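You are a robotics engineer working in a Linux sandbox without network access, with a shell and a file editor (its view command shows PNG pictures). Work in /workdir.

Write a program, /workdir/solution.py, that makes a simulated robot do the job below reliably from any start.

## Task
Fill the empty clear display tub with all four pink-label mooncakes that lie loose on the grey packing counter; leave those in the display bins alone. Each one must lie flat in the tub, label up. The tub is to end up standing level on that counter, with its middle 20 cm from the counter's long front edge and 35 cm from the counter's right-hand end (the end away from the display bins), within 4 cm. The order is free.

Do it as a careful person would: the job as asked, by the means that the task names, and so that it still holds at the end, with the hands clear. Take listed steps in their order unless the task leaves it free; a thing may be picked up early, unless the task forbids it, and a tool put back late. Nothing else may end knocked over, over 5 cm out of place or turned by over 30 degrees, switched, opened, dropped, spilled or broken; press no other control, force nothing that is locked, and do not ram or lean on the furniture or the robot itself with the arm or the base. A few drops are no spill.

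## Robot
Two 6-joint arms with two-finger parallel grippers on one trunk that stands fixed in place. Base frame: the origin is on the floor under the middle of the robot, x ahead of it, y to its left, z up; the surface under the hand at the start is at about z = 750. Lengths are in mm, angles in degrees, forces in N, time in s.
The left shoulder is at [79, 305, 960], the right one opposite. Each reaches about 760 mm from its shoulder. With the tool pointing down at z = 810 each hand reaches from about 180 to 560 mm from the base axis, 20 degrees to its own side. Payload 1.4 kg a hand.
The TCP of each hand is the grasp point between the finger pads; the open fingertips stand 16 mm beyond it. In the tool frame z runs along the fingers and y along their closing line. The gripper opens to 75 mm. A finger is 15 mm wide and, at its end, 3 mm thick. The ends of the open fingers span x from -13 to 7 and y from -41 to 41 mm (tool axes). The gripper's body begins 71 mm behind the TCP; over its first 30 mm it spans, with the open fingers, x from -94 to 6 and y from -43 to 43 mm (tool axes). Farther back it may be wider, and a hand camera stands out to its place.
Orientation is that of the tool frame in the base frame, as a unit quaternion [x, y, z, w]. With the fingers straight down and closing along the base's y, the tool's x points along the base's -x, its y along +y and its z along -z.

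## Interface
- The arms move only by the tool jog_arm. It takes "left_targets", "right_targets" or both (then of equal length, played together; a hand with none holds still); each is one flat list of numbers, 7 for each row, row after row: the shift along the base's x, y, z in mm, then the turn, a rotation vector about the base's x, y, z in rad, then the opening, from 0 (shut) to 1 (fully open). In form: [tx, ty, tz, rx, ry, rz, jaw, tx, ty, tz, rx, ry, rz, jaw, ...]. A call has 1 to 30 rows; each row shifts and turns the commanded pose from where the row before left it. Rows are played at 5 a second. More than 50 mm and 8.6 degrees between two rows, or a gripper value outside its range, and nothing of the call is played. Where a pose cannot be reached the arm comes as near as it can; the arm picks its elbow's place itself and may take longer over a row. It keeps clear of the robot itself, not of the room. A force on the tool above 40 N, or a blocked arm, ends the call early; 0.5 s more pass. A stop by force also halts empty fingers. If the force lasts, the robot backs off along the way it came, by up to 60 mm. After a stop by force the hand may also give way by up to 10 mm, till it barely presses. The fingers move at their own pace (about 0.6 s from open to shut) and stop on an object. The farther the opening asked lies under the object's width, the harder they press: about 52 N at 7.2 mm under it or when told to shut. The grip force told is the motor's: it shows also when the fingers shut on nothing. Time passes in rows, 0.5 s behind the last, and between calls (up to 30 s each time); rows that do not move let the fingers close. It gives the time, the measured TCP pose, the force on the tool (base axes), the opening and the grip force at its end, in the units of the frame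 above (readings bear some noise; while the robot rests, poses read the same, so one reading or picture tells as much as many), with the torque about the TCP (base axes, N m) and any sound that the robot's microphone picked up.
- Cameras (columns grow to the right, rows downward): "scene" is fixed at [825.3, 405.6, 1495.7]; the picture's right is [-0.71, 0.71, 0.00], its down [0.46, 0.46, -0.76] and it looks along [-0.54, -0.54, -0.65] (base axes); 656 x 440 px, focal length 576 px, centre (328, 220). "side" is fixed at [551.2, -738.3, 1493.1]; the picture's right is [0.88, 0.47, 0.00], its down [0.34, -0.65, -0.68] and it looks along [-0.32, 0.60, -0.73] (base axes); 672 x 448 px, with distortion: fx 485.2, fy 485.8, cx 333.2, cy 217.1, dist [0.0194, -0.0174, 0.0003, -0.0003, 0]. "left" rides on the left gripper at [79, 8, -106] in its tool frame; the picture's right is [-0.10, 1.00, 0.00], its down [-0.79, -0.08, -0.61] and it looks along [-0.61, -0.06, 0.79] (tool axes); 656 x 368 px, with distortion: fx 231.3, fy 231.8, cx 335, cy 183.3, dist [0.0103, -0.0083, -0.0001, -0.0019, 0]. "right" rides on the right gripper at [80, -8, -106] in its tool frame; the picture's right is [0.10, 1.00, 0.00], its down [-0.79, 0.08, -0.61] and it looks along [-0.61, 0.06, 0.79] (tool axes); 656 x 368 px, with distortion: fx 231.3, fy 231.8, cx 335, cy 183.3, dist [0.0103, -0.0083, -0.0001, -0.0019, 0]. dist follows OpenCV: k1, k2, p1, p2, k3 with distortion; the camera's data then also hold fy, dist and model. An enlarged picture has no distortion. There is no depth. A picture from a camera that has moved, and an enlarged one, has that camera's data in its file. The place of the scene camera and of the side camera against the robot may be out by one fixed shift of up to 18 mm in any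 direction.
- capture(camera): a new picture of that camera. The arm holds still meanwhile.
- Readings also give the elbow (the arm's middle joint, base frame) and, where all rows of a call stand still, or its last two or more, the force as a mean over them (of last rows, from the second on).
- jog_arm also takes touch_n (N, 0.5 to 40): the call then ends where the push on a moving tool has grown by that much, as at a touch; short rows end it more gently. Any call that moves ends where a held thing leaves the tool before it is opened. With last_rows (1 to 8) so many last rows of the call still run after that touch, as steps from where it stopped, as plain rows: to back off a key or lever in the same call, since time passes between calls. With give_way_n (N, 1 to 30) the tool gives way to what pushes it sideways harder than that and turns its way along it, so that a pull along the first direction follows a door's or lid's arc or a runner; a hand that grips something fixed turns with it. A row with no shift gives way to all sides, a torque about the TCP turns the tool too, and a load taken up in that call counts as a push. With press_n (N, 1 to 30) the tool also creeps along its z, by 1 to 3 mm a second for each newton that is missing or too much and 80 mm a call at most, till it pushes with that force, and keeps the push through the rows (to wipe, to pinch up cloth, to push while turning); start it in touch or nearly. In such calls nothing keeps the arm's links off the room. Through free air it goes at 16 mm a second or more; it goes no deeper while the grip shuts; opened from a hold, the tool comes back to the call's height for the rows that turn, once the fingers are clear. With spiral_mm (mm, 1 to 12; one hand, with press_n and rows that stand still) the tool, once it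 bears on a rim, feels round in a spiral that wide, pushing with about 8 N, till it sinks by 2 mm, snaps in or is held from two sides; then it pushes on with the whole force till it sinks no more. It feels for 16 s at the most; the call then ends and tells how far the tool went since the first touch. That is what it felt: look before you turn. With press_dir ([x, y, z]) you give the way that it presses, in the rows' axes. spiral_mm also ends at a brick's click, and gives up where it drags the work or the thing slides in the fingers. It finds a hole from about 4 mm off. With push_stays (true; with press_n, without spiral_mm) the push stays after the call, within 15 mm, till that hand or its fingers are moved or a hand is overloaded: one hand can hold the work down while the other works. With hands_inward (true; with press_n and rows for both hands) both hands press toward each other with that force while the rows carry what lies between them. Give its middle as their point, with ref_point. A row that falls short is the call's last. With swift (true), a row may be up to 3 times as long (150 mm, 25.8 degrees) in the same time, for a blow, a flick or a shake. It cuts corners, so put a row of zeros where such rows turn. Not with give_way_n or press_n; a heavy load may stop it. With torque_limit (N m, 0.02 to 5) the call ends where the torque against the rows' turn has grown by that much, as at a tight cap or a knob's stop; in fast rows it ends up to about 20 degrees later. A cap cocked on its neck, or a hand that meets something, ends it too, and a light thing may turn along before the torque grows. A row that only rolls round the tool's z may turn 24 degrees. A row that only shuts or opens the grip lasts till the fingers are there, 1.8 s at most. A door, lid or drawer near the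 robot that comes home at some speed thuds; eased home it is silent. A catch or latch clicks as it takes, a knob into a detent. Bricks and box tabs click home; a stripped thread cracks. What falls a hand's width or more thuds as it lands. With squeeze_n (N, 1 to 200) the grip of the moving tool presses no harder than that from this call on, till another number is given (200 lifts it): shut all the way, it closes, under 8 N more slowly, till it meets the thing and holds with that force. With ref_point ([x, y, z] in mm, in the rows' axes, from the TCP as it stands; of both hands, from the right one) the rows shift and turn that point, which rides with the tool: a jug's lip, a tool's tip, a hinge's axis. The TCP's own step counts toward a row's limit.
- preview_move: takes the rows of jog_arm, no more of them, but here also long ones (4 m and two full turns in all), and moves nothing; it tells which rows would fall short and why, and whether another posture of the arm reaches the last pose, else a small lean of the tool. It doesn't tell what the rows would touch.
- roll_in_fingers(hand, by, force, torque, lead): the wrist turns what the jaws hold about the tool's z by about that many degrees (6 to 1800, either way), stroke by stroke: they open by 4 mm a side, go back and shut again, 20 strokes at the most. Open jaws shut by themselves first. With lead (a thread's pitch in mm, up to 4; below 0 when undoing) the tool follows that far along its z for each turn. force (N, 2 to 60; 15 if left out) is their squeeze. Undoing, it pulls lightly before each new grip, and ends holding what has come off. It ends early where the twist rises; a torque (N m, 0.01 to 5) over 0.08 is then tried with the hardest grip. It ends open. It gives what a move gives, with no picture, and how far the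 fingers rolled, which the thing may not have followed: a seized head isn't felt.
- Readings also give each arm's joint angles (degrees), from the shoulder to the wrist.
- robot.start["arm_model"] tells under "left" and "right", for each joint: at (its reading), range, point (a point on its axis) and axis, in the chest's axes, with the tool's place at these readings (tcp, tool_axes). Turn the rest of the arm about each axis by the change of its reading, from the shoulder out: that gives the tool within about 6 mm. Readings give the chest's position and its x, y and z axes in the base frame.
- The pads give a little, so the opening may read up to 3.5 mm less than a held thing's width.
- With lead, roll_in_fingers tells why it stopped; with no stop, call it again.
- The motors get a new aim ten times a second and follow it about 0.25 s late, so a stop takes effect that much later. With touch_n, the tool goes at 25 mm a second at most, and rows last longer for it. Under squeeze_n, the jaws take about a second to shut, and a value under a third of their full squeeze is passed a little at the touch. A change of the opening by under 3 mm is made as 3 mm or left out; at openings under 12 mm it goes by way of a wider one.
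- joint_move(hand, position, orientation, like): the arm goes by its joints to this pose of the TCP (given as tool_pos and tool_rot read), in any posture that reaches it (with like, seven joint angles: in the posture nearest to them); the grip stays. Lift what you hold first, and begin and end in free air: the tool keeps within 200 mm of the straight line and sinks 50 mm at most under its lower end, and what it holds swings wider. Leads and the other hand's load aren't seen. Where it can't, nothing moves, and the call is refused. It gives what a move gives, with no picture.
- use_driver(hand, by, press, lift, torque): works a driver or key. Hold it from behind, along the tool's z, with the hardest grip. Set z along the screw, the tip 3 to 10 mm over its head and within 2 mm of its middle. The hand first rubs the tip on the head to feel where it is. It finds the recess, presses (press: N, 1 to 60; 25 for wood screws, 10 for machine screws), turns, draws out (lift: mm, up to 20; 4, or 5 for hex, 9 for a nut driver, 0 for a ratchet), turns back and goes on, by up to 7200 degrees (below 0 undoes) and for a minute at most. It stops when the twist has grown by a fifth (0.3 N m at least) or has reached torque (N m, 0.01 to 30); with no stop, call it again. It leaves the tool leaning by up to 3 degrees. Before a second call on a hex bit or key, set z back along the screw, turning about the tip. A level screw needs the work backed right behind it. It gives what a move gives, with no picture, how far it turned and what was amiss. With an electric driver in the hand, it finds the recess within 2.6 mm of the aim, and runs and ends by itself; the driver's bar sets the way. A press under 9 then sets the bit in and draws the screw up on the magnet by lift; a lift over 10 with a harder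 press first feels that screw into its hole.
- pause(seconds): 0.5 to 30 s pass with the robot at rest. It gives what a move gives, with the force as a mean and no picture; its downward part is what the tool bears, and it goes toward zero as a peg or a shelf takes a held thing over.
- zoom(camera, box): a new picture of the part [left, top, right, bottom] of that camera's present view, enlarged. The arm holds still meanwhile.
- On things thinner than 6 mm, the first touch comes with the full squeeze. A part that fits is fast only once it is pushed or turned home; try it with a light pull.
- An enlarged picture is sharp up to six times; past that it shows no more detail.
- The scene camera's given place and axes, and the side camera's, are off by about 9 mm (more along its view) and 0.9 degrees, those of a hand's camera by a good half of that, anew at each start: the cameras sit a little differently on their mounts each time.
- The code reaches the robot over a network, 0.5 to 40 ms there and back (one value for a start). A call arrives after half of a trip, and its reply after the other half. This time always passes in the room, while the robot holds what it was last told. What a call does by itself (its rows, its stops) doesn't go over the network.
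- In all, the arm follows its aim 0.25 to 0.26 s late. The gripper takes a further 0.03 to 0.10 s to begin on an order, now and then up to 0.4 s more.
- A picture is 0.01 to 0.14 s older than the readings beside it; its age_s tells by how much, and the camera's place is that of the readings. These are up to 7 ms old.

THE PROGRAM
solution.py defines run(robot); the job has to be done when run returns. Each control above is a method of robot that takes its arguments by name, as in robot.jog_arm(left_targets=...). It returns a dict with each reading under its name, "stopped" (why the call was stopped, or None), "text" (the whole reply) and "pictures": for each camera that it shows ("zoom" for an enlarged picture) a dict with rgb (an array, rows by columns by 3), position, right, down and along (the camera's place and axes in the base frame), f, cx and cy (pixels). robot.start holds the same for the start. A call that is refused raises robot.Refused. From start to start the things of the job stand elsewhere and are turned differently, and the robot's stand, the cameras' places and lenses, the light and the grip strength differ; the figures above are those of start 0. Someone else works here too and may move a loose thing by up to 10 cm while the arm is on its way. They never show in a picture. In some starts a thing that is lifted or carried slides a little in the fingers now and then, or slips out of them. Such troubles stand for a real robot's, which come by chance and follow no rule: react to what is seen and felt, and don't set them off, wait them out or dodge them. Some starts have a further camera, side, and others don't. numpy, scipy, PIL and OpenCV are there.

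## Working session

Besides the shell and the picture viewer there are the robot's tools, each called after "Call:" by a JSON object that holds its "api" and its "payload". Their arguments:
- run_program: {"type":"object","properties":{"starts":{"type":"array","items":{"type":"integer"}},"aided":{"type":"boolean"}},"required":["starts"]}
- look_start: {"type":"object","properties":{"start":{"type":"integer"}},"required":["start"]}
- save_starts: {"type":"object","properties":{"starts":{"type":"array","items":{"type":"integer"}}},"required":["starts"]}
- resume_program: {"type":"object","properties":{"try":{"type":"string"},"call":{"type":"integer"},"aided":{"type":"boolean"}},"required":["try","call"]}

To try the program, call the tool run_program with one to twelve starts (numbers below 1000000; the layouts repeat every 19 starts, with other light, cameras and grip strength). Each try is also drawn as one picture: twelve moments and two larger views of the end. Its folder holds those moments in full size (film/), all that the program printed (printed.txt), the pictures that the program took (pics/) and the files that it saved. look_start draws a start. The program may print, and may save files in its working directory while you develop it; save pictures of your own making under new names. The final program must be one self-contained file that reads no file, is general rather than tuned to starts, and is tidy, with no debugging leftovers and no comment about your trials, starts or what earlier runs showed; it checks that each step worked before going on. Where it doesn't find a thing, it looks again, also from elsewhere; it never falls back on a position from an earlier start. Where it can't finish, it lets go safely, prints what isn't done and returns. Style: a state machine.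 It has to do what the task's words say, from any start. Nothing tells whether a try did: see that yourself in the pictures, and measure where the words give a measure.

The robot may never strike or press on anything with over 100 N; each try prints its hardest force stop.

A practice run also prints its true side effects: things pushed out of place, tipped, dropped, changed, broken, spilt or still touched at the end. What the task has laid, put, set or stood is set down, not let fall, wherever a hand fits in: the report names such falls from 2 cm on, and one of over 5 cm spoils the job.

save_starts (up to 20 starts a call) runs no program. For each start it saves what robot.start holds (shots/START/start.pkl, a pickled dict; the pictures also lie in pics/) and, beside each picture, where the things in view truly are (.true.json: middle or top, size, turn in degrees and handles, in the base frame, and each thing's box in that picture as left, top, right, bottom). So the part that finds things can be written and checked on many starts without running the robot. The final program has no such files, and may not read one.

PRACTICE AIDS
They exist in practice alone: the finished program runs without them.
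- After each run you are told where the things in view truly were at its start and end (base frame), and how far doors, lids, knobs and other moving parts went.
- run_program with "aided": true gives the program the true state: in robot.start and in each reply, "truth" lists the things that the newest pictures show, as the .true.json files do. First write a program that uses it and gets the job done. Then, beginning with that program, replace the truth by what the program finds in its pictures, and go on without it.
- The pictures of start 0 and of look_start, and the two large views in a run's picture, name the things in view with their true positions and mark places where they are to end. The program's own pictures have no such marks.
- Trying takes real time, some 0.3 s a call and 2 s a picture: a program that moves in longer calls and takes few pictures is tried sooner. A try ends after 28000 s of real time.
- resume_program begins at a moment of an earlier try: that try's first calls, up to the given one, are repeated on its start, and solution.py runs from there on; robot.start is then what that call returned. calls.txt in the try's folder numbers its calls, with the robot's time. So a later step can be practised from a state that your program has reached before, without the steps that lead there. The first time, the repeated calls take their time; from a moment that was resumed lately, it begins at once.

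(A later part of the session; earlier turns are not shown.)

View /workdir/tmp/a.png

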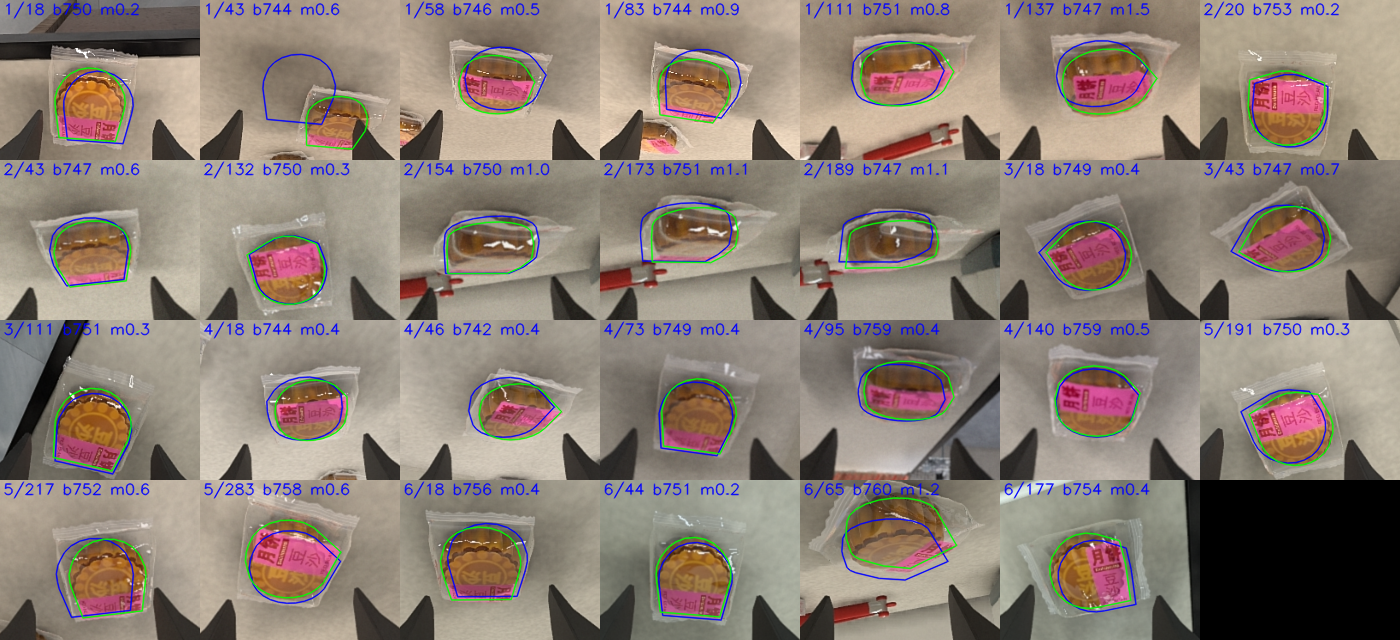

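```bash
cd /workdir && cat mk.sh && wc -l dev/p*.py && cat dev/p0_head.py dev/p1_vision.py
```

```text
#!/bin/bash
cd /workdir
cat dev/p0_head.py dev/p1_vision.py dev/p2_arm.py dev/p3_plan.py dev/p4_job.py > solution.py
if [ "$1" != final ]; then cat dev/p9_debug.py $2 >> solution.py; fi
python3 -c "import solution" && wc -l solution.py
   88 dev/p0_head.py
  482 dev/p1_vision.py
  148 dev/p2_arm.py
  187 dev/p3_plan.py
  444 dev/p4_job.py
   69 dev/p9_debug.py
 1418 total
"""Fill the clear display tub with the four loose mooncakes and stand it at its place.

The program is a state machine (class Job).  It maps the counter from all
cameras, steers each grip and each release by the hand's own camera, and
finally slides the tub to its place, measured from the counter's corner.
Lengths are in mm, angles in degrees, forces in N.
"""
import copy
from dataclasses import dataclass, field, replace

import cv2
import numpy as np
from scipy.optimize import least_squares, linear_sum_assignment
from scipy.spatial import cKDTree
from scipy.spatial.transform import Rotation

# The job
CAKE_COUNT = 4
GOAL_FROM_FRONT = 200.0
GOAL_FROM_END = 350.0

# The things
TOP = 750.0                             # height of the counter
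COUNTER_SIZE = np.array([760.0, 1550.0])
STRIP = 12.0                            # width of its black front strip
RIM_HALF = np.array([154.0, 131.5])     # half length and half width of the tub's rim
RIM_Z = TOP + 73.5
TUB_FLOOR = TOP + 4.0
CAKE_RINGS = [(25.6, 3.4), (26.6, 10.6), (24.6, 18.1)]     # its barrel: radius and height
CAKE_HEIGHT = 25.0                      # with the wrapper
WRAP_HALF = np.array([42.0, 30.5])      # half length and half width of the wrapper
LABEL_HALF = np.array([10.5, 22.3])
LABEL_HEIGHT = 20.5
LABEL_SHIFT = 15.0                      # from the cake's middle, along the wrapper

HANDS = ("left", "right")
UP = np.array([0.0, 0.0, 1.0])


# ---------------------------------------------------------------- geometry

def wrap(angle, period=360.0):
    """The equivalent angle nearest to zero."""
    return (angle + period / 2) % period - period / 2


def heading(vector):
    return float(np.degrees(np.arctan2(vector[1], vector[0])))


def turn2(angle):
    c, s = np.cos(np.radians(angle)), np.sin(np.radians(angle))
    return np.array([[c, -s], [s, c]])


def turn3(degrees):
    return Rotation.from_rotvec(np.radians(degrees)).as_matrix()


def at_height(xy, z):
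    xy = np.asarray(xy, float)
    return np.concatenate([xy[..., :2], np.zeros_like(xy[..., :1]) + z], -1)


def distance(a, b):
    """Distance in the plan view."""
    return float(np.hypot(a[0] - b[0], a[1] - b[1]))


@dataclass
class Frame:
    """A place and a turn in the plan view."""
    xy: np.ndarray
    yaw: float

    def world(self, local):
        return np.asarray(local, float) @ turn2(self.yaw).T + self.xy

    def local(self, world):
        return (np.asarray(world, float)[..., :2] - self.xy) @ turn2(self.yaw)


def box_distance(frame, half, points):
    """Signed plan distance of points from a rectangle's outline, negative inside."""
    over = np.abs(frame.local(points)) - half
    return np.linalg.norm(np.maximum(over, 0), axis=-1) + np.minimum(over.max(-1), 0)


# ---------------------------------------------------------------- pictures

class View:
    """A picture with its camera.  A hand's camera errs by a turn about the TCP (pivot)."""

    def __init__(self, picture, pivot=None):
        self.rgb = picture["rgb"]
        self.size = np.array(self.rgb.shape[1::-1])
        self.place = np.array(picture["position"], float)
        axes = np.array([picture["right"], picture["down"], picture["along"]], float)
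        self.axes = Rotation.from_matrix(axes).as_matrix()
        self.focal = np.array([picture["f"], picture.get("fy", picture["f"])])
        self.centre = np.array([picture["cx"], picture["cy"]]) - 0.5
        self.dist = np.array(picture.get("dist", np.zeros(5)), float)
        self.on_hand = pivot is not None
        self.pivot = np.array(pivot, float) if self.on_hand else self.place.copy()
        self.tilt_doubt, self.height_doubt = (3.5, 5.0) if self.on_hand else (0.7, 10.0)
        self._classify_colours()

    def _classify_colours(self):
        image = self.rgb.astype(np.float32)
        hsv = cv2.cvtColor(image, cv2.COLOR_RGB2HSV)
        pale = (hsv[..., 1] < 0.35) & (hsv[..., 2] >= np.median(hsv[..., 2]))
        self.balanced = image / np.median(image[pale], axis=0)
        hue, sat, self.value = cv2.split(cv2.cvtColor(self.balanced, cv2.COLOR_RGB2HSV))
        hue = wrap(hue)
        self.pink = (hue > -58) & (hue < -13) & (sat > 0.28) & (self.value > 0.45)
        self.crust = (hue > 14) & (hue < 40) & (sat > 0.38) & (self.value > 0.3)
        self.veiled = ((hue > -58) & (hue < -13) | (hue > 10) & (hue < 48)) & (sat > 0.2) & (self.value > 0.2)
        self.warm = (hue > -58) & (hue < 40) & (sat > 0.36) & (self.value > 0.2) | self.pink
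        dark = ((self.value < 0.47) & (sat < 0.36) | (self.value < 0.2)).astype(np.uint8)
        dark = cv2.morphologyEx(dark, cv2.MORPH_OPEN, np.ones((5, 5), np.uint8))
        self.robot = grow(dark, 3)
        labels = cv2.connectedComponents(dark)[1]
        self.own_hand = grow(np.isin(labels, labels[-1][dark[-1] > 0]), 5)
        self.own_hand[:int(0.35 * len(dark))] = False

    def corrected(self, turn=(0, 0, 0), shift=(0, 0, 0)):
        """The same picture with the camera turned about its pivot and shifted."""
        view = copy.copy(self)
        rotation = turn3(turn)
        view.place = self.pivot + rotation @ (self.place - self.pivot) + shift
        view.pivot = self.pivot + shift
        view.axes = self.axes @ rotation.T
        return view

    def project(self, points):
        v = (np.asarray(points, float) - self.place) @ self.axes.T
        x, y = (v[..., i] / np.maximum(v[..., 2], 1.0) for i in (0, 1))
        k1, k2, p1, p2, _ = self.dist
        r2 = np.minimum(x * x + y * y, 4.0)
        gain = 1 + k1 * r2 + k2 * r2 * r2
        xy = np.clip(x * y, -2.0, 2.0)
        bent = np.stack([x * gain + 2 * p1 * xy + p2 * (r2 + 2 * np.minimum(x * x, 4.0)),
                         y * gain + 2 * p2 * xy + p1 * (r2 + 2 * np.minimum(y * y, 4.0))], -1)
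        return bent * self.focal + self.centre

    def sights(self, pixels):
        """Lines of sight in the camera's axes, scaled to depth 1."""
        flat = (np.asarray(pixels, float).reshape(-1, 1, 2) - self.centre) / self.focal
        flat = cv2.undistortPoints(flat, np.eye(3), self.dist).reshape(-1, 2)
        return at_height(flat, 1.0)

    def meet(self, sights, z):
        """Where lines of sight meet the level z; very far off for those that do not."""
        rays = sights @ self.axes
        return self.place[:2] + rays[:, :2] * ((self.place[2] - z) / np.maximum(-rays[:, 2:], 1e-3))

    def shows(self, pixels, margin=2):
        return np.all((pixels >= margin) & (pixels <= self.size - 1 - margin), axis=-1)

    def sample(self, image, pixels):
        index = np.clip(np.rint(pixels), 0, self.size - 1).astype(int)
        return image[index[..., 1], index[..., 0]]


def remap(image, pixels):
    pixels = np.asarray(pixels, np.float32)
    return cv2.remap(image, pixels[..., 0], pixels[..., 1], cv2.INTER_LINEAR,
                     borderMode=cv2.BORDER_REPLICATE)


def grow(mask, radius):
    kernel = cv2.getStructuringElement(cv2.MORPH_ELLIPSE, (2 * radius + 1,) * 2)
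    return cv2.dilate(mask.astype(np.uint8), kernel) > 0


def blobs(mask, least):
    """The pixels (column, row) of each connected patch of at least that many."""
    count, labels, stats, _ = cv2.connectedComponentsWithStats(mask.astype(np.uint8))
    return [np.argwhere(labels == i)[:, ::-1] for i in range(1, count) if stats[i, 4] >= least]


# ---------------------------------------------------------------- finding the tub

def bright_lines(view):
    """Pixels on the crests of thin pale lines, with the lines' direction and contrast."""
    grey = view.balanced.min(2)
    grid = np.dstack(np.meshgrid(*map(np.arange, view.size))).astype(np.float32)
    found = []
    for sigma in (1.0, 2.0, 4.0) if view.on_hand else (1.0,):
        smooth = cv2.GaussianBlur(grey, (0, 0), sigma)
        wide = cv2.GaussianBlur(grey, (0, 0), 1.4 * sigma)
        xx, xy, yy = (cv2.Sobel(wide, cv2.CV_32F, 2 - i, i) for i in range(3))
        angle = 0.5 * np.arctan2(2 * xy, xx - yy)
        along = np.dstack([np.cos(angle), np.sin(angle)])
        across = np.dstack([-along[..., 1], along[..., 0]])
        before, after = remap(smooth, grid - across), remap(smooth, grid + across)
        flank = np.maximum(*(remap(smooth, grid + k * sigma * across) for k in (-3, 3)))
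        contrast = (smooth - flank) / np.maximum(smooth, 0.5)
        crest = (smooth > before) & (smooth >= after) & (contrast > 0.025) & (smooth > 0.55)
        crest &= ~grow(view.warm, 1)
        offset = 0.5 * (after - before)[crest] / (2 * smooth - before - after)[crest]
        found.append((grid[crest] + offset[:, None] * across[crest], along[crest], contrast[crest]))
    return [np.concatenate(part) for part in zip(*found)]


def rim_samples():
    """Points along the rim's straight parts, their directions and their side's number."""
    points, tangents, sides = [], [], []
    for side, (axis, sign) in enumerate([(0, 1), (0, -1), (1, 1), (1, -1)]):
        for s in np.arange(-RIM_HALF[axis] + 10, RIM_HALF[axis] - 9, 6.0):
            points.append(np.roll([s, sign * RIM_HALF[1 - axis]], axis))
            tangents.append(np.roll([1.0, 0.0], axis))
            sides.append(side)
    return np.array(points), np.array(tangents), np.array(sides)


RIM_POINTS, RIM_TANGENTS, RIM_SIDES = rim_samples()


def rim_guesses(view, lines, centre, span, yaws):
    """The best few (x, y, yaw, camera tilt x, camera tilt y, camera height) of a coarse search."""
    pixels, along, contrast = lines
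    starts, ends = view.sights(pixels), view.sights(pixels + along)
    weight = np.minimum(contrast / 0.08, 1.0).astype(np.float32)
    order = np.argsort(weight)
    starts, ends, weight = starts[order], ends[order], weight[order]
    cell = 5.0
    half = int((span + 220) / cell)
    steps = np.rint(RIM_HALF / cell).astype(int)
    tilts = np.arange(-6.0, 6.1, 2.0) if view.on_hand else [0.0]
    guesses = []
    for tilt in [(a, b) for a in tilts for b in tilts]:
        tilted = view.corrected((*tilt, 0))
        points = tilted.meet(starts, RIM_Z)
        delta = tilted.meet(ends, RIM_Z) - points
        direction = np.degrees(np.arctan2(delta[:, 1], delta[:, 0]))
        for yaw in yaws:
            frame = Frame(centre, yaw)
            index = np.rint(frame.local(points) / cell).astype(int) + half
            inside = np.all((index >= 0) & (index <= 2 * half), axis=1)
            score = 0
            for axis in (0, 1):
                use = inside & (np.abs(wrap(direction - yaw - 90 * axis, 180)) < 14)
                votes = np.zeros((2 * half + 1,) * 2, np.float32)
                votes[index[use, axis], index[use, 1 - axis]] = weight[use]
                votes = cv2.dilate(votes, np.ones((2, 3), np.uint8))
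                votes = cv2.boxFilter(votes, -1, (1, 2 * int(steps[axis]) + 1), normalize=False)
                votes = np.roll(votes, steps[1 - axis], 1) + np.roll(votes, -steps[1 - axis], 1)
                score = score + (votes.T if axis else votes)
            edge = int(steps[0])
            score = score[edge:-edge, edge:-edge]
            best = np.array(np.unravel_index(np.argmax(score), score.shape))
            xy = frame.world((best + edge - half) * cell)
            guesses.append((score.max() - 0.1 * np.dot(tilt, tilt), np.r_[xy, yaw, tilt, 0.0]))
    guesses.sort(key=lambda guess: -guess[0])
    chosen = []
    for _, guess in guesses:
        if all(distance(guess, other) > 20 or abs(wrap(guess[2] - other[2], 180)) > 8
               for other in chosen):
            chosen.append(guess)
            if len(chosen) == 5:
                break
    return chosen


def fit_rim(view, lines, tree, state):
    """Pull a guess onto the lines; gives its score, the length seen of each side and the state."""
    pixels, along, contrast = lines
    doubt = np.array([view.tilt_doubt, view.tilt_doubt, view.height_doubt])
    hidden = grow(view.warm, 2) | view.robot

    def drawn(x, offset=0.0):
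        points = Frame(x[:2], x[2]).world(RIM_POINTS + offset * RIM_TANGENTS)
        return view.corrected((x[3], x[4], 0), (0, 0, x[5])).project(at_height(points, RIM_Z))

    for gate in (12.0, 7.0, 4.0, 2.5, 1.5):
        model = drawn(state)
        tangent = drawn(state, 1.0) - model
        scale = np.linalg.norm(tangent, axis=1) + 1e-9
        tangent /= scale[:, None]
        normal = tangent[:, ::-1] * [1, -1]
        reach = gate * np.clip(scale, 0.7, 2.0)
        _, near = tree.query(model, 16)
        gap = pixels[near] - model[:, None]
        off = np.abs(np.einsum("nkc,nc->nk", gap, normal))
        fits = ((np.abs(np.einsum("nkc,nc->nk", along[near], tangent)) > 0.95)
                & (off < reach[:, None]) & (np.linalg.norm(gap, axis=2) < reach[:, None] + 1.5))
        merit = fits * np.minimum(contrast[near] / 0.08, 1.0) * (1 - 0.5 * off / reach[:, None])
        matched = (merit.max(1) > 0) & view.shows(model)
        if matched.sum() < 15:
            return -np.inf, np.zeros(4), state
        target = pixels[near[np.arange(len(near)), merit.argmax(1)]][matched]
        weight = 0.7 * merit.max(1)[matched] / np.clip(scale[matched], 1.0, 2.0)

        def misfit(x):
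            error = np.sum((drawn(x)[matched] - target) * normal[matched], axis=1) * weight
            return np.r_[np.sign(error) * np.sqrt(2 * np.hypot(1, error) - 2), x[3:] / doubt]

        state = least_squares(misfit, state, x_scale=[3, 3, 1, 1, 1, 3], max_nfev=12).x
    missing = view.shows(model, 6) & ~matched & ~view.sample(hidden, model)
    score = merit.max(1)[matched].sum() - 0.5 * missing.sum() - 0.5 * np.sum((state[3:] / doubt) ** 2)
    return score, 6.0 * np.bincount(RIM_SIDES[matched], minlength=4), state


@dataclass
class TubSight:
    tub: Frame
    view: View          # with the camera's tilt and height corrected by the rim
    tilt: np.ndarray    # that correction
    sides: np.ndarray   # the length seen of each side
    score: float


def find_tub(view, expected=None):
    """Find the tub by its pale rim: near the expected frame if one is given, else anywhere."""
    lines = bright_lines(view)
    if len(lines[0]) < 50:
        return None
    if expected is None:
        guesses = rim_guesses(view, lines, np.array([450.0, -50.0]), 520, np.arange(0, 180, 3.0))
    else:
        guesses = rim_guesses(view, lines, expected.xy, 110, expected.yaw + np.arange(-12, 13, 3.0))
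    tree = cKDTree(lines[0])
    score, sides, state = max((fit_rim(view, lines, tree, guess) for guess in guesses),
                              key=lambda fit: fit[0])
    if score < 25 or min(sides[:2].max(), sides[2:].max()) < 50:
        return None
    corrected = view.corrected((state[3], state[4], 0), (0, 0, state[5]))
    return TubSight(Frame(state[:2], state[2]), corrected, state[3:5], sides, score)


# ---------------------------------------------------------------- finding the cakes

@dataclass
class Cake(Frame):
    """A mooncake; yaw points from its middle to its label."""
    base: float = TOP       # height of its underside
    label: float = 1.0      # share of the label that shows
    misfit: float = 0.0     # how far its outline is from that of a cake lying flat
    doubt: float = 0.0      # how far its place may be off
    whole: bool = True      # nothing hides a part of it


COMPASS = np.array([turn2(a)[:, 0] for a in np.arange(0, 360, 15.0)])
SQUARE = np.array([[1, 1], [1, -1], [-1, -1], [-1, 1]])


def cake_outline(cake):
    """Points whose hull is the coloured part of a cake."""
    parts = [at_height(cake.xy + radius * COMPASS, cake.base + z) for radius, z in CAKE_RINGS]
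    if cake.label:
        parts.append(at_height(cake.world(SQUARE * LABEL_HALF + [LABEL_SHIFT, 0]), cake.base + LABEL_HEIGHT))
    return np.concatenate(parts)


def plan_shape(view, pixels, z):
    """Middle, area, long direction and slenderness of a patch's hull laid onto a level."""
    hull = cv2.convexHull(np.asarray(pixels, np.int32))[:, 0]
    plan = view.meet(view.sights((hull[:, None] + 0.4 * SQUARE).reshape(-1, 2)), z)
    origin = plan.mean(0)
    m = cv2.moments(cv2.convexHull((plan - origin).astype(np.float32)))
    area = max(m["m00"], 1e-6)
    spread = np.array([m["mu20"] - m["mu02"], 2 * m["mu11"]])
    return (origin + np.array([m["m10"], m["m01"]]) / area, area, heading(spread) / 2,
            np.linalg.norm(spread) / max(m["mu20"] + m["mu02"], 1e-6))


def fit_outline(view, pixels, hidden, cake, base, leeway):
    """Move a cake until its outline fits that of the pixels, wherever it is not hidden."""
    ray = at_height(cake.xy, cake.base + 12) - view.place
    scale = view.focal[0] / max(ray @ view.axes[2], 40.0)
    reach = pixels @ COMPASS.T
    extent, tips = reach.max(0), pixels[reach.argmax(0)]
    free = view.shows(tips) & ~view.sample(hidden, tips)
    if free.sum() < 10 or scale < 0.25:
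        return None

    def misfit(x):
        outline = view.project(cake_outline(replace(cake, xy=x[:2], base=x[2])))
        error = ((outline @ COMPASS.T).max(0) + x[3] - extent)[free]
        return np.r_[error / (0.6 + 0.6 * scale), (x[2] - base) / leeway, (x[3] - 0.4) / 0.4]

    fit = least_squares(misfit, np.r_[cake.xy, cake.base, 0.4], loss="soft_l1")
    cake = replace(cake, xy=fit.x[:2], base=fit.x[2], whole=bool(free.sum() > 20),
                   misfit=float(np.sqrt(np.sum(fit.fun ** 2) / free.sum())))
    slant = np.linalg.norm(ray) / max(-ray[2], 0.3 * np.linalg.norm(ray))
    cake.doubt = (1 + cake.misfit) * slant / scale * (1 if cake.whole else 2)
    return cake


def fit_cake(view, pixels, base, leeway):
    """Fit a lying cake to a patch; None if the patch is something else."""
    cake = Cake(view.meet(view.sights(pixels.mean(0)), base + 12)[0], 0.0, base, label=0.0)
    label = pixels[view.sample(view.pink, pixels)]
    for _ in range(2):
        if len(label) >= max(8, 0.02 * len(pixels)):
            middle, area, direction, slender = plan_shape(view, label, cake.base + LABEL_HEIGHT)
            cake.label = area / (4 * LABEL_HALF.prod())
            cake.yaw = heading(middle - cake.xy)
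            if slender > 0.4 and 0.6 < cake.label < 1.6:
                cake.yaw += wrap(direction + 90 - cake.yaw, 180)
        cake = fit_outline(view, pixels, view.robot, cake, base, leeway)
        if cake is None:
            return None
    return cake if cake.misfit < (4.0 if cake.label else 1.6) else None


def follow_cake(view, cake):
    """Fit a cake that is known to lie about there, in a view from close by; None if it does not."""
    mask = cake_mask(view)
    scale = view.focal[0] / np.linalg.norm(at_height(cake.xy, cake.base + 12) - view.place)
    base = cake.base
    for margin in (18, 10, 4):
        gate = np.zeros(mask.shape, np.uint8)
        cv2.fillConvexPoly(gate, cv2.convexHull(np.rint(view.project(cake_outline(cake))).astype(np.int32)), 1)
        area = gate.sum()
        gate = grow(gate, int(margin * scale))
        pixels = np.argwhere(mask & gate)[:, ::-1]
        if len(pixels) < 0.3 * area:
            return None
        cake = fit_outline(view, pixels, view.robot | grow(~gate, 2), cake, base, 7.0)
        if cake is None:
            return None
    return cake if cake.misfit < 4.0 else None


def split_patch(view, patch, base):
    """Share a patch out among its labels, as cakes close together can run into one."""
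    alone = np.zeros(view.pink.shape, bool)
    alone[patch[:, 1], patch[:, 0]] = True
    plan = view.meet(view.sights(patch), base + 15)
    seeds = []
    for label in blobs(grow(alone & view.pink, 1), 20):
        middle, area, _, _ = plan_shape(view, label, base + LABEL_HEIGHT)
        if area > 2 * LABEL_HALF.prod() and all(distance(middle, seed) > 38 for seed in seeds):
            seeds.append(middle)
    if len(seeds) < 2:
        return [patch]
    for _ in range(6):
        owner = cKDTree(seeds).query(plan)[1]
        seeds = [plan[owner == i].mean(0) for i in np.unique(owner)]
    return [patch[owner == i] for i in np.unique(owner)]


def cake_mask(view):
    """Crust and label colour, with the paler parts beside it that the wrapper veils."""
    def solid(mask):
        return cv2.morphologyEx(mask.astype(np.uint8), cv2.MORPH_OPEN, np.ones((3, 3), np.uint8)) > 0

    vivid = solid(view.warm) & (view.pink | view.crust)
    return solid(view.veiled | view.warm & grow(vivid, 2)) & grow(vivid, 20 if view.on_hand else 2)


def cake_patches(view):
    mask = cake_mask(view)
    for patch in blobs(grow(mask, 2), 80):
        patch = patch[view.sample(mask, patch)]
        crust, pink, warm = (view.sample(colour, patch).mean() for colour in (view.crust, view.pink, view.warm))
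        if crust > 0.12 and crust + pink > 0.7 * warm:
            yield patch


def find_cakes(view, base=TOP, leeway=2.0):
    """All that looks like a mooncake whose underside is within about leeway of that height."""
    cakes = [fit_cake(view, part, base, leeway)
             for patch in cake_patches(view) for part in split_patch(view, patch, base)]
    return [cake for cake in cakes if cake is not None]


# ---------------------------------------------------------------- the fingers, the counter

def camera_shift(views, position, rotation, opening):
    """How a hand's camera sits off its given place (tool axes), by where its fingertips show.

    The views are from different places; the last one is of the given pose of the tool.
    """
    view = views[-1]
    tips = position + np.array([[7.0, side * (opening / 2 + 1.3), 16.0] for side in (-1, 1)]) @ rotation.T
    light = cv2.GaussianBlur(np.max([v.value for v in views], axis=0), (0, 0), 0.7)
    seen = []
    for column, row in np.rint(view.project(tips)).astype(int):
        window = light[row - 35:row + 50, column - 35:column + 35]
        level = 0.65 * np.percentile(window, 5) + 0.35 * np.percentile(window, 70)
        fingers = [b for b in blobs(window < level, 40) if b[:, 1].max() == len(window) - 1]
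        if not fingers:
            return None
        finger = max(fingers, key=len)
        top = finger[:, 1].min()
        if top < 2:
            return None
        seen.append([column - 35 + finger[finger[:, 1] <= top + 2, 0].mean(), row - 35 + top - 1.0])
    fit = least_squares(lambda x: (view.corrected(shift=x).project(tips) - seen).ravel(), np.zeros(3))
    return fit.x @ rotation if np.abs(fit.fun).max() < 3 and np.abs(fit.x).max() < 25 else None


def plan_picture(view, points):
    """What the view shows at points of the counter's top: colours, and which are not hidden."""
    pixels = view.project(at_height(points, TOP))
    shown = view.shows(pixels)
    if view.on_hand:
        shown &= ~view.sample(view.own_hand, pixels)
    return remap(cv2.GaussianBlur(view.balanced, (0, 0), 0.8), pixels), shown


def tint(colours, reference):
    """How far colours differ from a reference, brightness aside."""
    ratio = np.log(np.maximum(colours, 0.02) / reference)
    return ratio.max(-1) - ratio.min(-1)


def find_counter(view, spot):
    """The counter's front edge and right-hand end, from its black strip in front of a spot on it.

    Gives a frame on the front edge, x into the counter and y along the edge to the left,
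    and whether its origin is the corner; None if the strip does not show.
    """
    xs, ys = np.arange(-450, 0, 2.0), np.arange(-1000, 500, 3.0)
    ring, shown = plan_picture(view, spot + np.arange(20, 220, 10)[:, None, None] * COMPASS)
    if shown.sum() < 20:
        return None
    reference = np.median(ring[shown], axis=0)

    def strip_marks(frame):
        colours, shown = plan_picture(view, frame.world(np.dstack(np.meshgrid(xs, ys))))
        light = colours.mean(2) / reference.mean()
        top = (light > 0.55) & (tint(colours, reference) < 0.14) & shown
        marks = (light < 0.5 * np.roll(light, -7, 1)) & shown & np.roll(top, -7, 1) & np.roll(top, -11, 1)
        return marks, light, shown

    def best_line(yaws):
        counts = [strip_marks(Frame(spot, yaw))[0].sum(0) for yaw in yaws]
        counts = cv2.blur(np.array(counts, np.float32), (5, 1))
        row, column = np.unravel_index(np.argmax(counts), counts.shape)
        return yaws[row], column

    yaw, _ = best_line(np.arange(-14, 14.1, 2.0))
    yaw, column = best_line(yaw + np.arange(-1.5, 1.6, 0.25))
    marks, light, shown = strip_marks(Frame(spot, yaw))
    if not 6 <= column < len(xs) - 16:
        return None
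    on_strip = marks[:, column - 2:column + 3].any(1)
    if on_strip.sum() < 45:
        return None
    profile = np.median(light[on_strip, column:column + 12], axis=0)
    inner = np.interp((profile[0] + profile[-1]) / 2, np.maximum.accumulate(profile), xs[column:column + 12])
    runs = np.flatnonzero(np.convolve(on_strip, np.ones(6), "valid") == 6)
    if not len(runs):
        return None
    end = runs[0]
    beyond = slice(max(end - 12, 0), max(end - 2, 0))
    is_corner = bool(end > 12 and shown[beyond, column:column + 12].all()
                     and np.median(light[beyond, column]) > 0.35)
    return Frame(Frame(spot, yaw).world([inner - STRIP, ys[end] - 1.5]), yaw), is_corner


def find_clutter(view, tub, cakes):
    """Places on the counter's level where a hand's camera shows outlines of other things."""
    smooth = np.log(cv2.GaussianBlur(view.balanced, (0, 0), 1.5) + 0.1)
    slope = np.hypot(*(cv2.Sobel(smooth, cv2.CV_32F, 1 - i, i) for i in (0, 1))).max(2) / 8
    edges = ((slope > 0.028) & ~grow(view.own_hand, 4)).astype(np.uint8)
    patches = blobs(edges, 40)
    if not patches:
        return np.zeros((0, 2))
    sights = view.sights(np.concatenate(patches)[::3])
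    known = np.zeros(len(sights), bool)
    for share in np.linspace(0, 1, 4):
        known |= box_distance(tub, RIM_HALF, view.meet(sights, TOP + share * (RIM_Z - TOP))) < 35
        for cake in cakes:
            known |= np.linalg.norm(view.meet(sights, TOP + share * CAKE_HEIGHT) - cake.xy, axis=1) < 58
    return np.unique(np.rint(view.meet(sights[~known], TOP) / 5), axis=0) * 5
```

```bash
cd /workdir && cat dev/p2_arm.py dev/p3_plan.py
```

```text
# ---------------------------------------------------------------- the arms

BASES = {"left": np.array([60.0, 300.0]), "right": np.array([60.0, -300.0])}
SHOULDER_Z, SHOULDER_OUT = 960.0, 20.0
UPPER_ARM, FOREARM, FOREARM_KINK, WRIST = 264.0, 252.2, 13.76, 74.0
TCP_FROM_WRIST = np.array([44.0, 0.0, 166.3])
JOINT_LAG = np.array([0.17, 0.6, 0.38, 0.25, 0.3, 0.25])      # how far friction holds each joint back
BEAM, BEAM_HALF, BEAM_TOP = Frame(np.array([40.0, 0.0]), 0.0), np.array([122.0, 442.0]), 862.0
OPENING = 75.0


def orientation(yaw, tilt):
    """Tool axes: the jaws close level, the fingers lean from straight down toward yaw."""
    angles = np.stack(np.broadcast_arrays(yaw, 180.0 - np.asarray(tilt)), -1)
    return Rotation.from_euler("ZY", angles, degrees=True).as_matrix()


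def joint_angles(hand, positions, rotations):
    """Swing, shoulder, elbow bend, wrist nod, wrist sideways and roll for poses of the tool.

    Out of reach, the bend is negative.
    """
    wrist = positions - rotations @ TCP_FROM_WRIST - at_height(BASES[hand], SHOULDER_Z)
    swing = np.arctan2(wrist[:, 1], wrist[:, 0])
    in_plane = Rotation.from_rotvec(-swing[:, None] * UP).as_matrix() @ rotations
    pitch = np.arctan2(in_plane[:, 0, 2], in_plane[:, 2, 2]) % (2 * np.pi)
    out = np.hypot(wrist[:, 0], wrist[:, 1]) - SHOULDER_OUT - WRIST * np.sin(pitch)
    up = wrist[:, 2] - WRIST * np.cos(pitch)
    cosine = (out ** 2 + up ** 2 - UPPER_ARM ** 2 - FOREARM ** 2) / (2 * UPPER_ARM * FOREARM)
    bend = np.arccos(np.clip(cosine, -1, 1)) - np.maximum(cosine - 1, 0)
    shoulder = np.arctan2(out, up) - np.arctan2(FOREARM * np.sin(bend), UPPER_ARM + FOREARM * np.cos(bend))
    return np.degrees(np.stack([swing, shoulder, bend, pitch - shoulder - bend - np.radians(FOREARM_KINK),
                                np.arcsin(np.clip(in_plane[:, 1, 2], -1, 1)),
                                np.arctan2(in_plane[:, 1, 0], in_plane[:, 1, 1])], -1))


def joint_slack(hand, positions, rotations):
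    """Degrees left to the nearest joint limit or to a straight elbow; negative out of reach."""
    angles = joint_angles(hand, positions, rotations)
    return np.minimum(np.min([100, 118, 150, 88, 88, 118] - np.abs(angles), axis=1), angles[:, 2])


def tool_motion(angles, change):
    """The shift and turn of the tool that a small change of the joint angles makes."""
    swing, shoulder, bend, nod, sideways, roll = angles
    chain = [(UP, swing, [SHOULDER_OUT, 0, 0]), ([0, 1, 0], shoulder, UPPER_ARM * UP),
             ([0, 1, 0], bend, FOREARM * UP), ([0, 1, 0], nod + FOREARM_KINK, WRIST * UP),
             ([-1, 0, 0], sideways, [0, 0, 0]), (UP, roll, TCP_FROM_WRIST)]
    rotation, shift, turn = np.eye(3), np.zeros(3), np.zeros(3)
    for (axis, angle, link), step in zip(chain, np.radians(change)):
        turn += step * rotation @ axis
        rotation = rotation @ turn3(angle * np.array(axis))
        shift += np.cross(turn, rotation @ link)
    return np.r_[shift, turn]


@dataclass
class Pose:
    xyz: np.ndarray
    yaw: float
    tilt: float

    def moved(self, shift):
        return Pose(self.xyz + shift, self.yaw, self.tilt)


class Setback(Exception):
    """A step has not worked out."""


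class Arm:
    """One arm with its gripper and camera.  Every move starts from where the tool reads."""

    def __init__(self, robot, hand):
        self.robot, self.hand = robot, hand
        self.base = BASES[hand]
        self.jaw = 1.0
        self.lead = np.zeros(6)
        self.camera_shift = np.zeros(3)
        self.read(robot.start)

    def read(self, reply):
        self.position = np.array(reply[f"{self.hand}_tool_pos"])
        self.rotation = Rotation.from_quat(reply[f"{self.hand}_tool_rot"]).as_matrix()
        self.width = reply[f"{self.hand}_width"]

    @property
    def pose(self):
        yaw = wrap(heading(self.rotation[:, 1]) - 90)
        fingers = self.rotation[:, 2]
        return Pose(self.position, yaw, heading([-fingers[2], fingers[:2] @ turn2(yaw)[:, 0]]))

    def play(self, rows, **options):
        """Play rows of shift and turn."""
        for first in range(0, len(rows), 30):
            targets = [float(v) for row in rows[first:first + 30] for v in (*row, self.jaw)]
            reply = self.robot.jog_arm(**{f"{self.hand}_targets": targets}, **options)
            self.read(reply)
            if reply["stopped"]:
                raise Setback(reply["stopped"])

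    def glide(self, goal, step=42.0):
        """Ease along a straight line to a pose, leading each joint by its lag."""
        start = self.pose
        way, turn = goal.xyz - start.xyz, np.array([goal.yaw - start.yaw, goal.tilt - start.tilt])
        count = int(np.pi / 2 * max(np.linalg.norm(way) / step, np.linalg.norm(turn) / 5.5)) + 1
        shares = (1 - np.cos(np.linspace(0, np.pi, count + 1))) / 2
        positions = start.xyz + shares[:, None] * way
        rotations = orientation(start.yaw + shares * turn[0], start.tilt + shares * turn[1])
        rotations[0] = self.rotation
        rows = np.c_[np.diff(positions, axis=0),
                     Rotation.from_matrix(rotations[1:] @ rotations[:-1].transpose(0, 2, 1)).as_rotvec()]
        angles = joint_angles(self.hand, positions, rotations)
        for row, at, change in zip(rows, angles[1:], np.diff(angles, axis=0)):
            lead = np.clip(self.lead + 4 * change, -JOINT_LAG, JOINT_LAG)
            row += tool_motion(at, lead - self.lead)
            self.lead = lead
        self.play(rows)

    def move(self, goal, within=20.0, step=42.0):
        """Go to a pose, and make up for the joints' give until the tool reads near enough."""
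        for _ in range(3):
            self.glide(goal, step)
            if np.linalg.norm(goal.xyz - self.position) < within:
                return
        if np.linalg.norm(goal.xyz - self.position) > within + 12:
            raise Setback(f"the {self.hand} arm does not get to {goal.xyz.round()}")

    def lower(self, goal, stage=14.0):
        """Go down in stages, each making up for the drift of the last; gives the height still missing."""
        stalled = 0.0
        while (missing := self.position[2] - goal.xyz[2]) > 2 and stalled < 14:
            before, down = self.position[2], min(missing, stage)
            self.glide(goal.moved((missing - down) * UP), 14.0)
            stalled += max(down - (before - self.position[2]), 1.0)
        return missing

    def grip(self, opening, force):
        """Move the fingers toward an opening, pressing no harder than the force."""
        self.jaw = opening / OPENING
        self.play(np.zeros((7, 6)), squeeze_n=force)

    def look(self):
        view = View(self.robot.capture(camera=self.hand)["pictures"][self.hand], self.position)
        view.place += self.rotation @ self.camera_shift
        return view


# ---------------------------------------------------------------- choosing poses

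TRAVEL_Z = TOP + 155.0          # the hands and their loads pass over all that stands near
CLUTTER_HEIGHT = 120.0          # assumed for things that are neither cake nor tub
GRIP_HEIGHT = 19.0              # of the TCP above a cake's underside
SLOT = np.array([62.0, 48.0])   # the cakes' places, from the tub's middle
TILTS = np.arange(0.0, 56.0, 5.0)
SWINGS = np.arange(-96.0, 97.0, 8.0)
RELAY_COST = 30.0
BARRED = 1000.0


def hand_outline():
    """Points on the open fingers, their rack and the camera, in the tool's axes."""
    points = []
    for z, front, side in [(16, -6, 40.5), (4, -17, 42), (-10, -31, 45), (-22, -43, 51),
                           (-33, -55, 58), (-50, -100, 67), (-68, -100, 67)]:
        along = np.linspace(front, 7, 2 + (7 - front) // 15)
        points += [(x, y, z) for x in along for y in (-side, side)]
        if side > 60:
            points += [(x, y, z) for x in (front, 7) for y in np.linspace(-52, 52, 8)]
    points += [(86 + x, y, z - 128) for x, z in 15 * COMPASS[::4] for y in np.linspace(-28, 28, 5)]
    return np.array(points + [(x, 0, -120) for x in (10, 25, 40, 55)], float)


HAND_OUTLINE = hand_outline()
CAMERA_PLACE = np.array([80.0, 0.0, -106.0])


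@dataclass
class Surroundings:
    """What a hand has to keep clear of."""
    tub: Frame
    cakes: list
    clutter: np.ndarray = field(default_factory=lambda: np.zeros((0, 2)))

    def without(self, cake):
        return Surroundings(self.tub, [c for c in self.cakes if c is not cake], self.clutter)

    def in_tub(self, xy):
        return box_distance(self.tub, RIM_HALF, xy) < 0

    def gaps(self, points):
        """How far points are from the tub's walls, from each cake and from the clutter."""
        plan, z = points[..., :2], points[..., 2]
        columns = [(np.abs(box_distance(self.tub, RIM_HALF - 2, plan)) - 2, RIM_Z + 2)]
        columns += [(np.linalg.norm(plan - c.xy, axis=-1) - WRAP_HALF[1], c.base + CAKE_HEIGHT) for c in self.cakes]
        if len(self.clutter):
            columns.append((cKDTree(self.clutter).query(plan)[0], TOP + CLUTTER_HEIGHT))
        return [np.hypot(np.maximum(gap, 0), np.maximum(z - top, 0)) for gap, top in columns]


def robot_gaps(points):
    """How far points are from the beam that bears the arms, and from the arms' feet on it."""
    beam = np.hypot(np.maximum(box_distance(BEAM, BEAM_HALF, points), 0), np.maximum(points[..., 2] - BEAM_TOP, 0))
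    return [beam - 8] + [np.linalg.norm(points[..., :2] - base, axis=-1) - 65 for base in BASES.values()]


def entry_height(around, xy):
    """From how high a hand comes straight down to a place."""
    return 85.0 if around.in_tub(xy) else 36.0


def grip_position(xy, base, yaw, tilt):
    """Where the TCP is when the pads' ends are beside the middle of a cake."""
    short = 3.0 + 6.0 * np.sin(np.radians(tilt))
    ahead = np.stack([np.cos(np.radians(yaw)), np.sin(np.radians(yaw))], -1)
    return at_height(xy - np.asarray(short)[..., None] * ahead, base + GRIP_HEIGHT)


def over(hand, pose):
    """The pose at travel height from which a hand comes down to the given one."""
    outward = pose.xyz[:2] - BASES[hand]
    reach = np.linalg.norm(outward)
    back = np.clip(reach - 400, 0, 45) * outward / reach
    return Pose(at_height(pose.xyz[:2] - back, TRAVEL_Z), pose.yaw, pose.tilt)


@dataclass
class Options:
    """The ways in which a hand can be at a cake's place: a cost for each tilt and yaw."""
    xy: np.ndarray
    base: float
    yaws: np.ndarray
    costs: np.ndarray

    def pose(self, tilt_index):
        yaw, tilt = self.yaws[self.costs[tilt_index].argmin()], TILTS[tilt_index]
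        return Pose(grip_position(self.xy, self.base, yaw, tilt), yaw, tilt)


def hand_options(hand, xy, base, around):
    """Rate the poses at a cake's place by the room left to the joints and round the hand."""
    yaws = heading(xy - BASES[hand]) + SWINGS
    swing, tilt = (grid.ravel() for grid in np.meshgrid(SWINGS, TILTS))
    yaw = np.tile(yaws, len(TILTS))
    positions, rotations = grip_position(xy, base, yaw, tilt), orientation(yaw, tilt)
    slack = np.minimum(joint_slack(hand, positions, rotations),
                       joint_slack(hand, positions + (entry_height(around, xy) - 5) * UP, rotations))
    costs = BARRED * (slack < 2) + 8 * np.clip(1 - slack / 35, 0, 1) ** 2 + (swing / 90) ** 2 + (tilt / 40) ** 2
    points = positions[:, None] + HAND_OUTLINE @ rotations.transpose(0, 2, 1)
    floor = points[:, HAND_OUTLINE[:, 2] < -40, 2] - TOP
    for gap in around.gaps(points) + robot_gaps(points) + [floor]:
        least = gap.min(1)
        costs += 12 * np.clip(1 - least / 28, 0, 1) ** 2 + 10 * np.clip(9 - least, 0, None)
    return Options(xy, base, yaws, costs.reshape(len(TILTS), -1))


def pick_options(hand, cake, around):
    """As hand_options.  A grip holds best on the wrapper's long sides, and worst on its corners."""
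    options = hand_options(hand, cake.xy, cake.base, around.without(cake))
    askew = np.abs(wrap(options.yaws - cake.yaw, 180))
    options.costs += np.interp(askew, [0, 10, 28, 60, 78, 90], [0, 0.1, 1, 1, 0.5, 0.4]) * (8 + TILTS[:, None] / 4)
    return options


def place_options(hand, xy, around):
    return hand_options(hand, xy, TUB_FLOOR if around.in_tub(xy) else TOP, around)


def tipping_cost(change):
    """A held cake tips by as much as the hand's tilt changes."""
    return (change / 9) ** 2 + BARRED * (np.abs(change) > 26)


def transfer(pick, place):
    """The cost of the best way from a pick to a place, and the pose for the pick."""
    costs = pick.costs.min(1)[:, None] + place.costs.min(1) + tipping_cost(TILTS[:, None] - TILTS)
    return costs.min(), pick.pose(int(costs.min(1).argmin()))


def tub_slots(around):
    """For each quarter of the tub, the best place for a further cake and what it costs."""
    quarter = np.dstack(np.meshgrid(SLOT[0] + np.arange(-60, 25, 6), SLOT[1] + np.arange(-48, 19, 6))).reshape(-1, 2)
    slots = []
    for signs in SQUARE:
        spots = around.tub.world(quarter * signs)
        costs = np.sum(((quarter - SLOT) / 12) ** 2, axis=1)
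        for cake in around.cakes:
            if around.in_tub(cake.xy):
                gap = np.linalg.norm(spots - cake.xy, axis=1)
                costs += (np.maximum(92 - gap, 0) / 4) ** 2 + BARRED * (gap < 70)
        slots.append((spots[costs.argmin()], costs.min()))
    return slots


def relay_spots(around, counter):
    """Free places on the counter, those that both hands reach best first."""
    spots = counter.world(np.dstack(np.meshgrid(np.arange(100, 300, 30), np.arange(100, 1200, 30))).reshape(-1, 2))
    spots = spots[(np.min(around.gaps(at_height(spots, TOP)), axis=0) > 90) & ~around.in_tub(spots)]
    return spots[np.argsort(np.max([np.linalg.norm(spots - base, axis=1) for base in BASES.values()], axis=0))]


def choose_move(loose, around):
    """Share the tub's quarters out among the loose cakes.

    Gives the cake to take first, the hand, and its place in the tub; or None for the place
    if it has to be fetched nearer first.  Gives None if no cake is within reach.
    """
    slots = tub_slots(around)
    places = {hand: [place_options(hand, xy, around) for xy, _ in slots] for hand in HANDS}
    table, efforts = [], []
    for cake in loose:
        picks = {hand: pick_options(hand, cake, around) for hand in HANDS}
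        nearer = min(HANDS, key=lambda hand: picks[hand].costs.min())
        efforts.append(picks[nearer].costs.min())
        table.append([min([(transfer(picks[hand], places[hand][i])[0] + extra, hand, xy) for hand in HANDS]
                          + [(efforts[-1] + RELAY_COST + extra, nearer, None)], key=lambda way: way[0])
                      for i, (xy, extra) in enumerate(slots)])
    rows, columns = linear_sum_assignment([[way[0] for way in row] for row in table])
    first, slot = min(zip(rows, columns), key=lambda pair: efforts[pair[0]])
    cost, hand, xy = table[first][slot]
    return (loose[first], hand, xy) if cost < BARRED else None


def look_pose(hand, xy, span=330.0):
    """A pose from which the hand's camera sees a place from about that far, clear of the fingers."""
    yaw = np.clip(heading(xy - BASES[hand]), -75, 75)
    poses = []
    for tilt in np.arange(0.0, 51.0, 5.0):
        camera = at_height(xy, TOP) - span * orientation(yaw, tilt + 24)[:, 2]
        xyz = camera - orientation(yaw, tilt) @ CAMERA_PLACE
        poses.append(Pose(at_height(xyz, max(xyz[2], TRAVEL_Z)), yaw, tilt))
    slack = joint_slack(hand, np.array([p.xyz for p in poses]), orientation(yaw, [p.tilt for p in poses]))
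    return poses[int(np.argmax(np.minimum(slack, 12)))]
```

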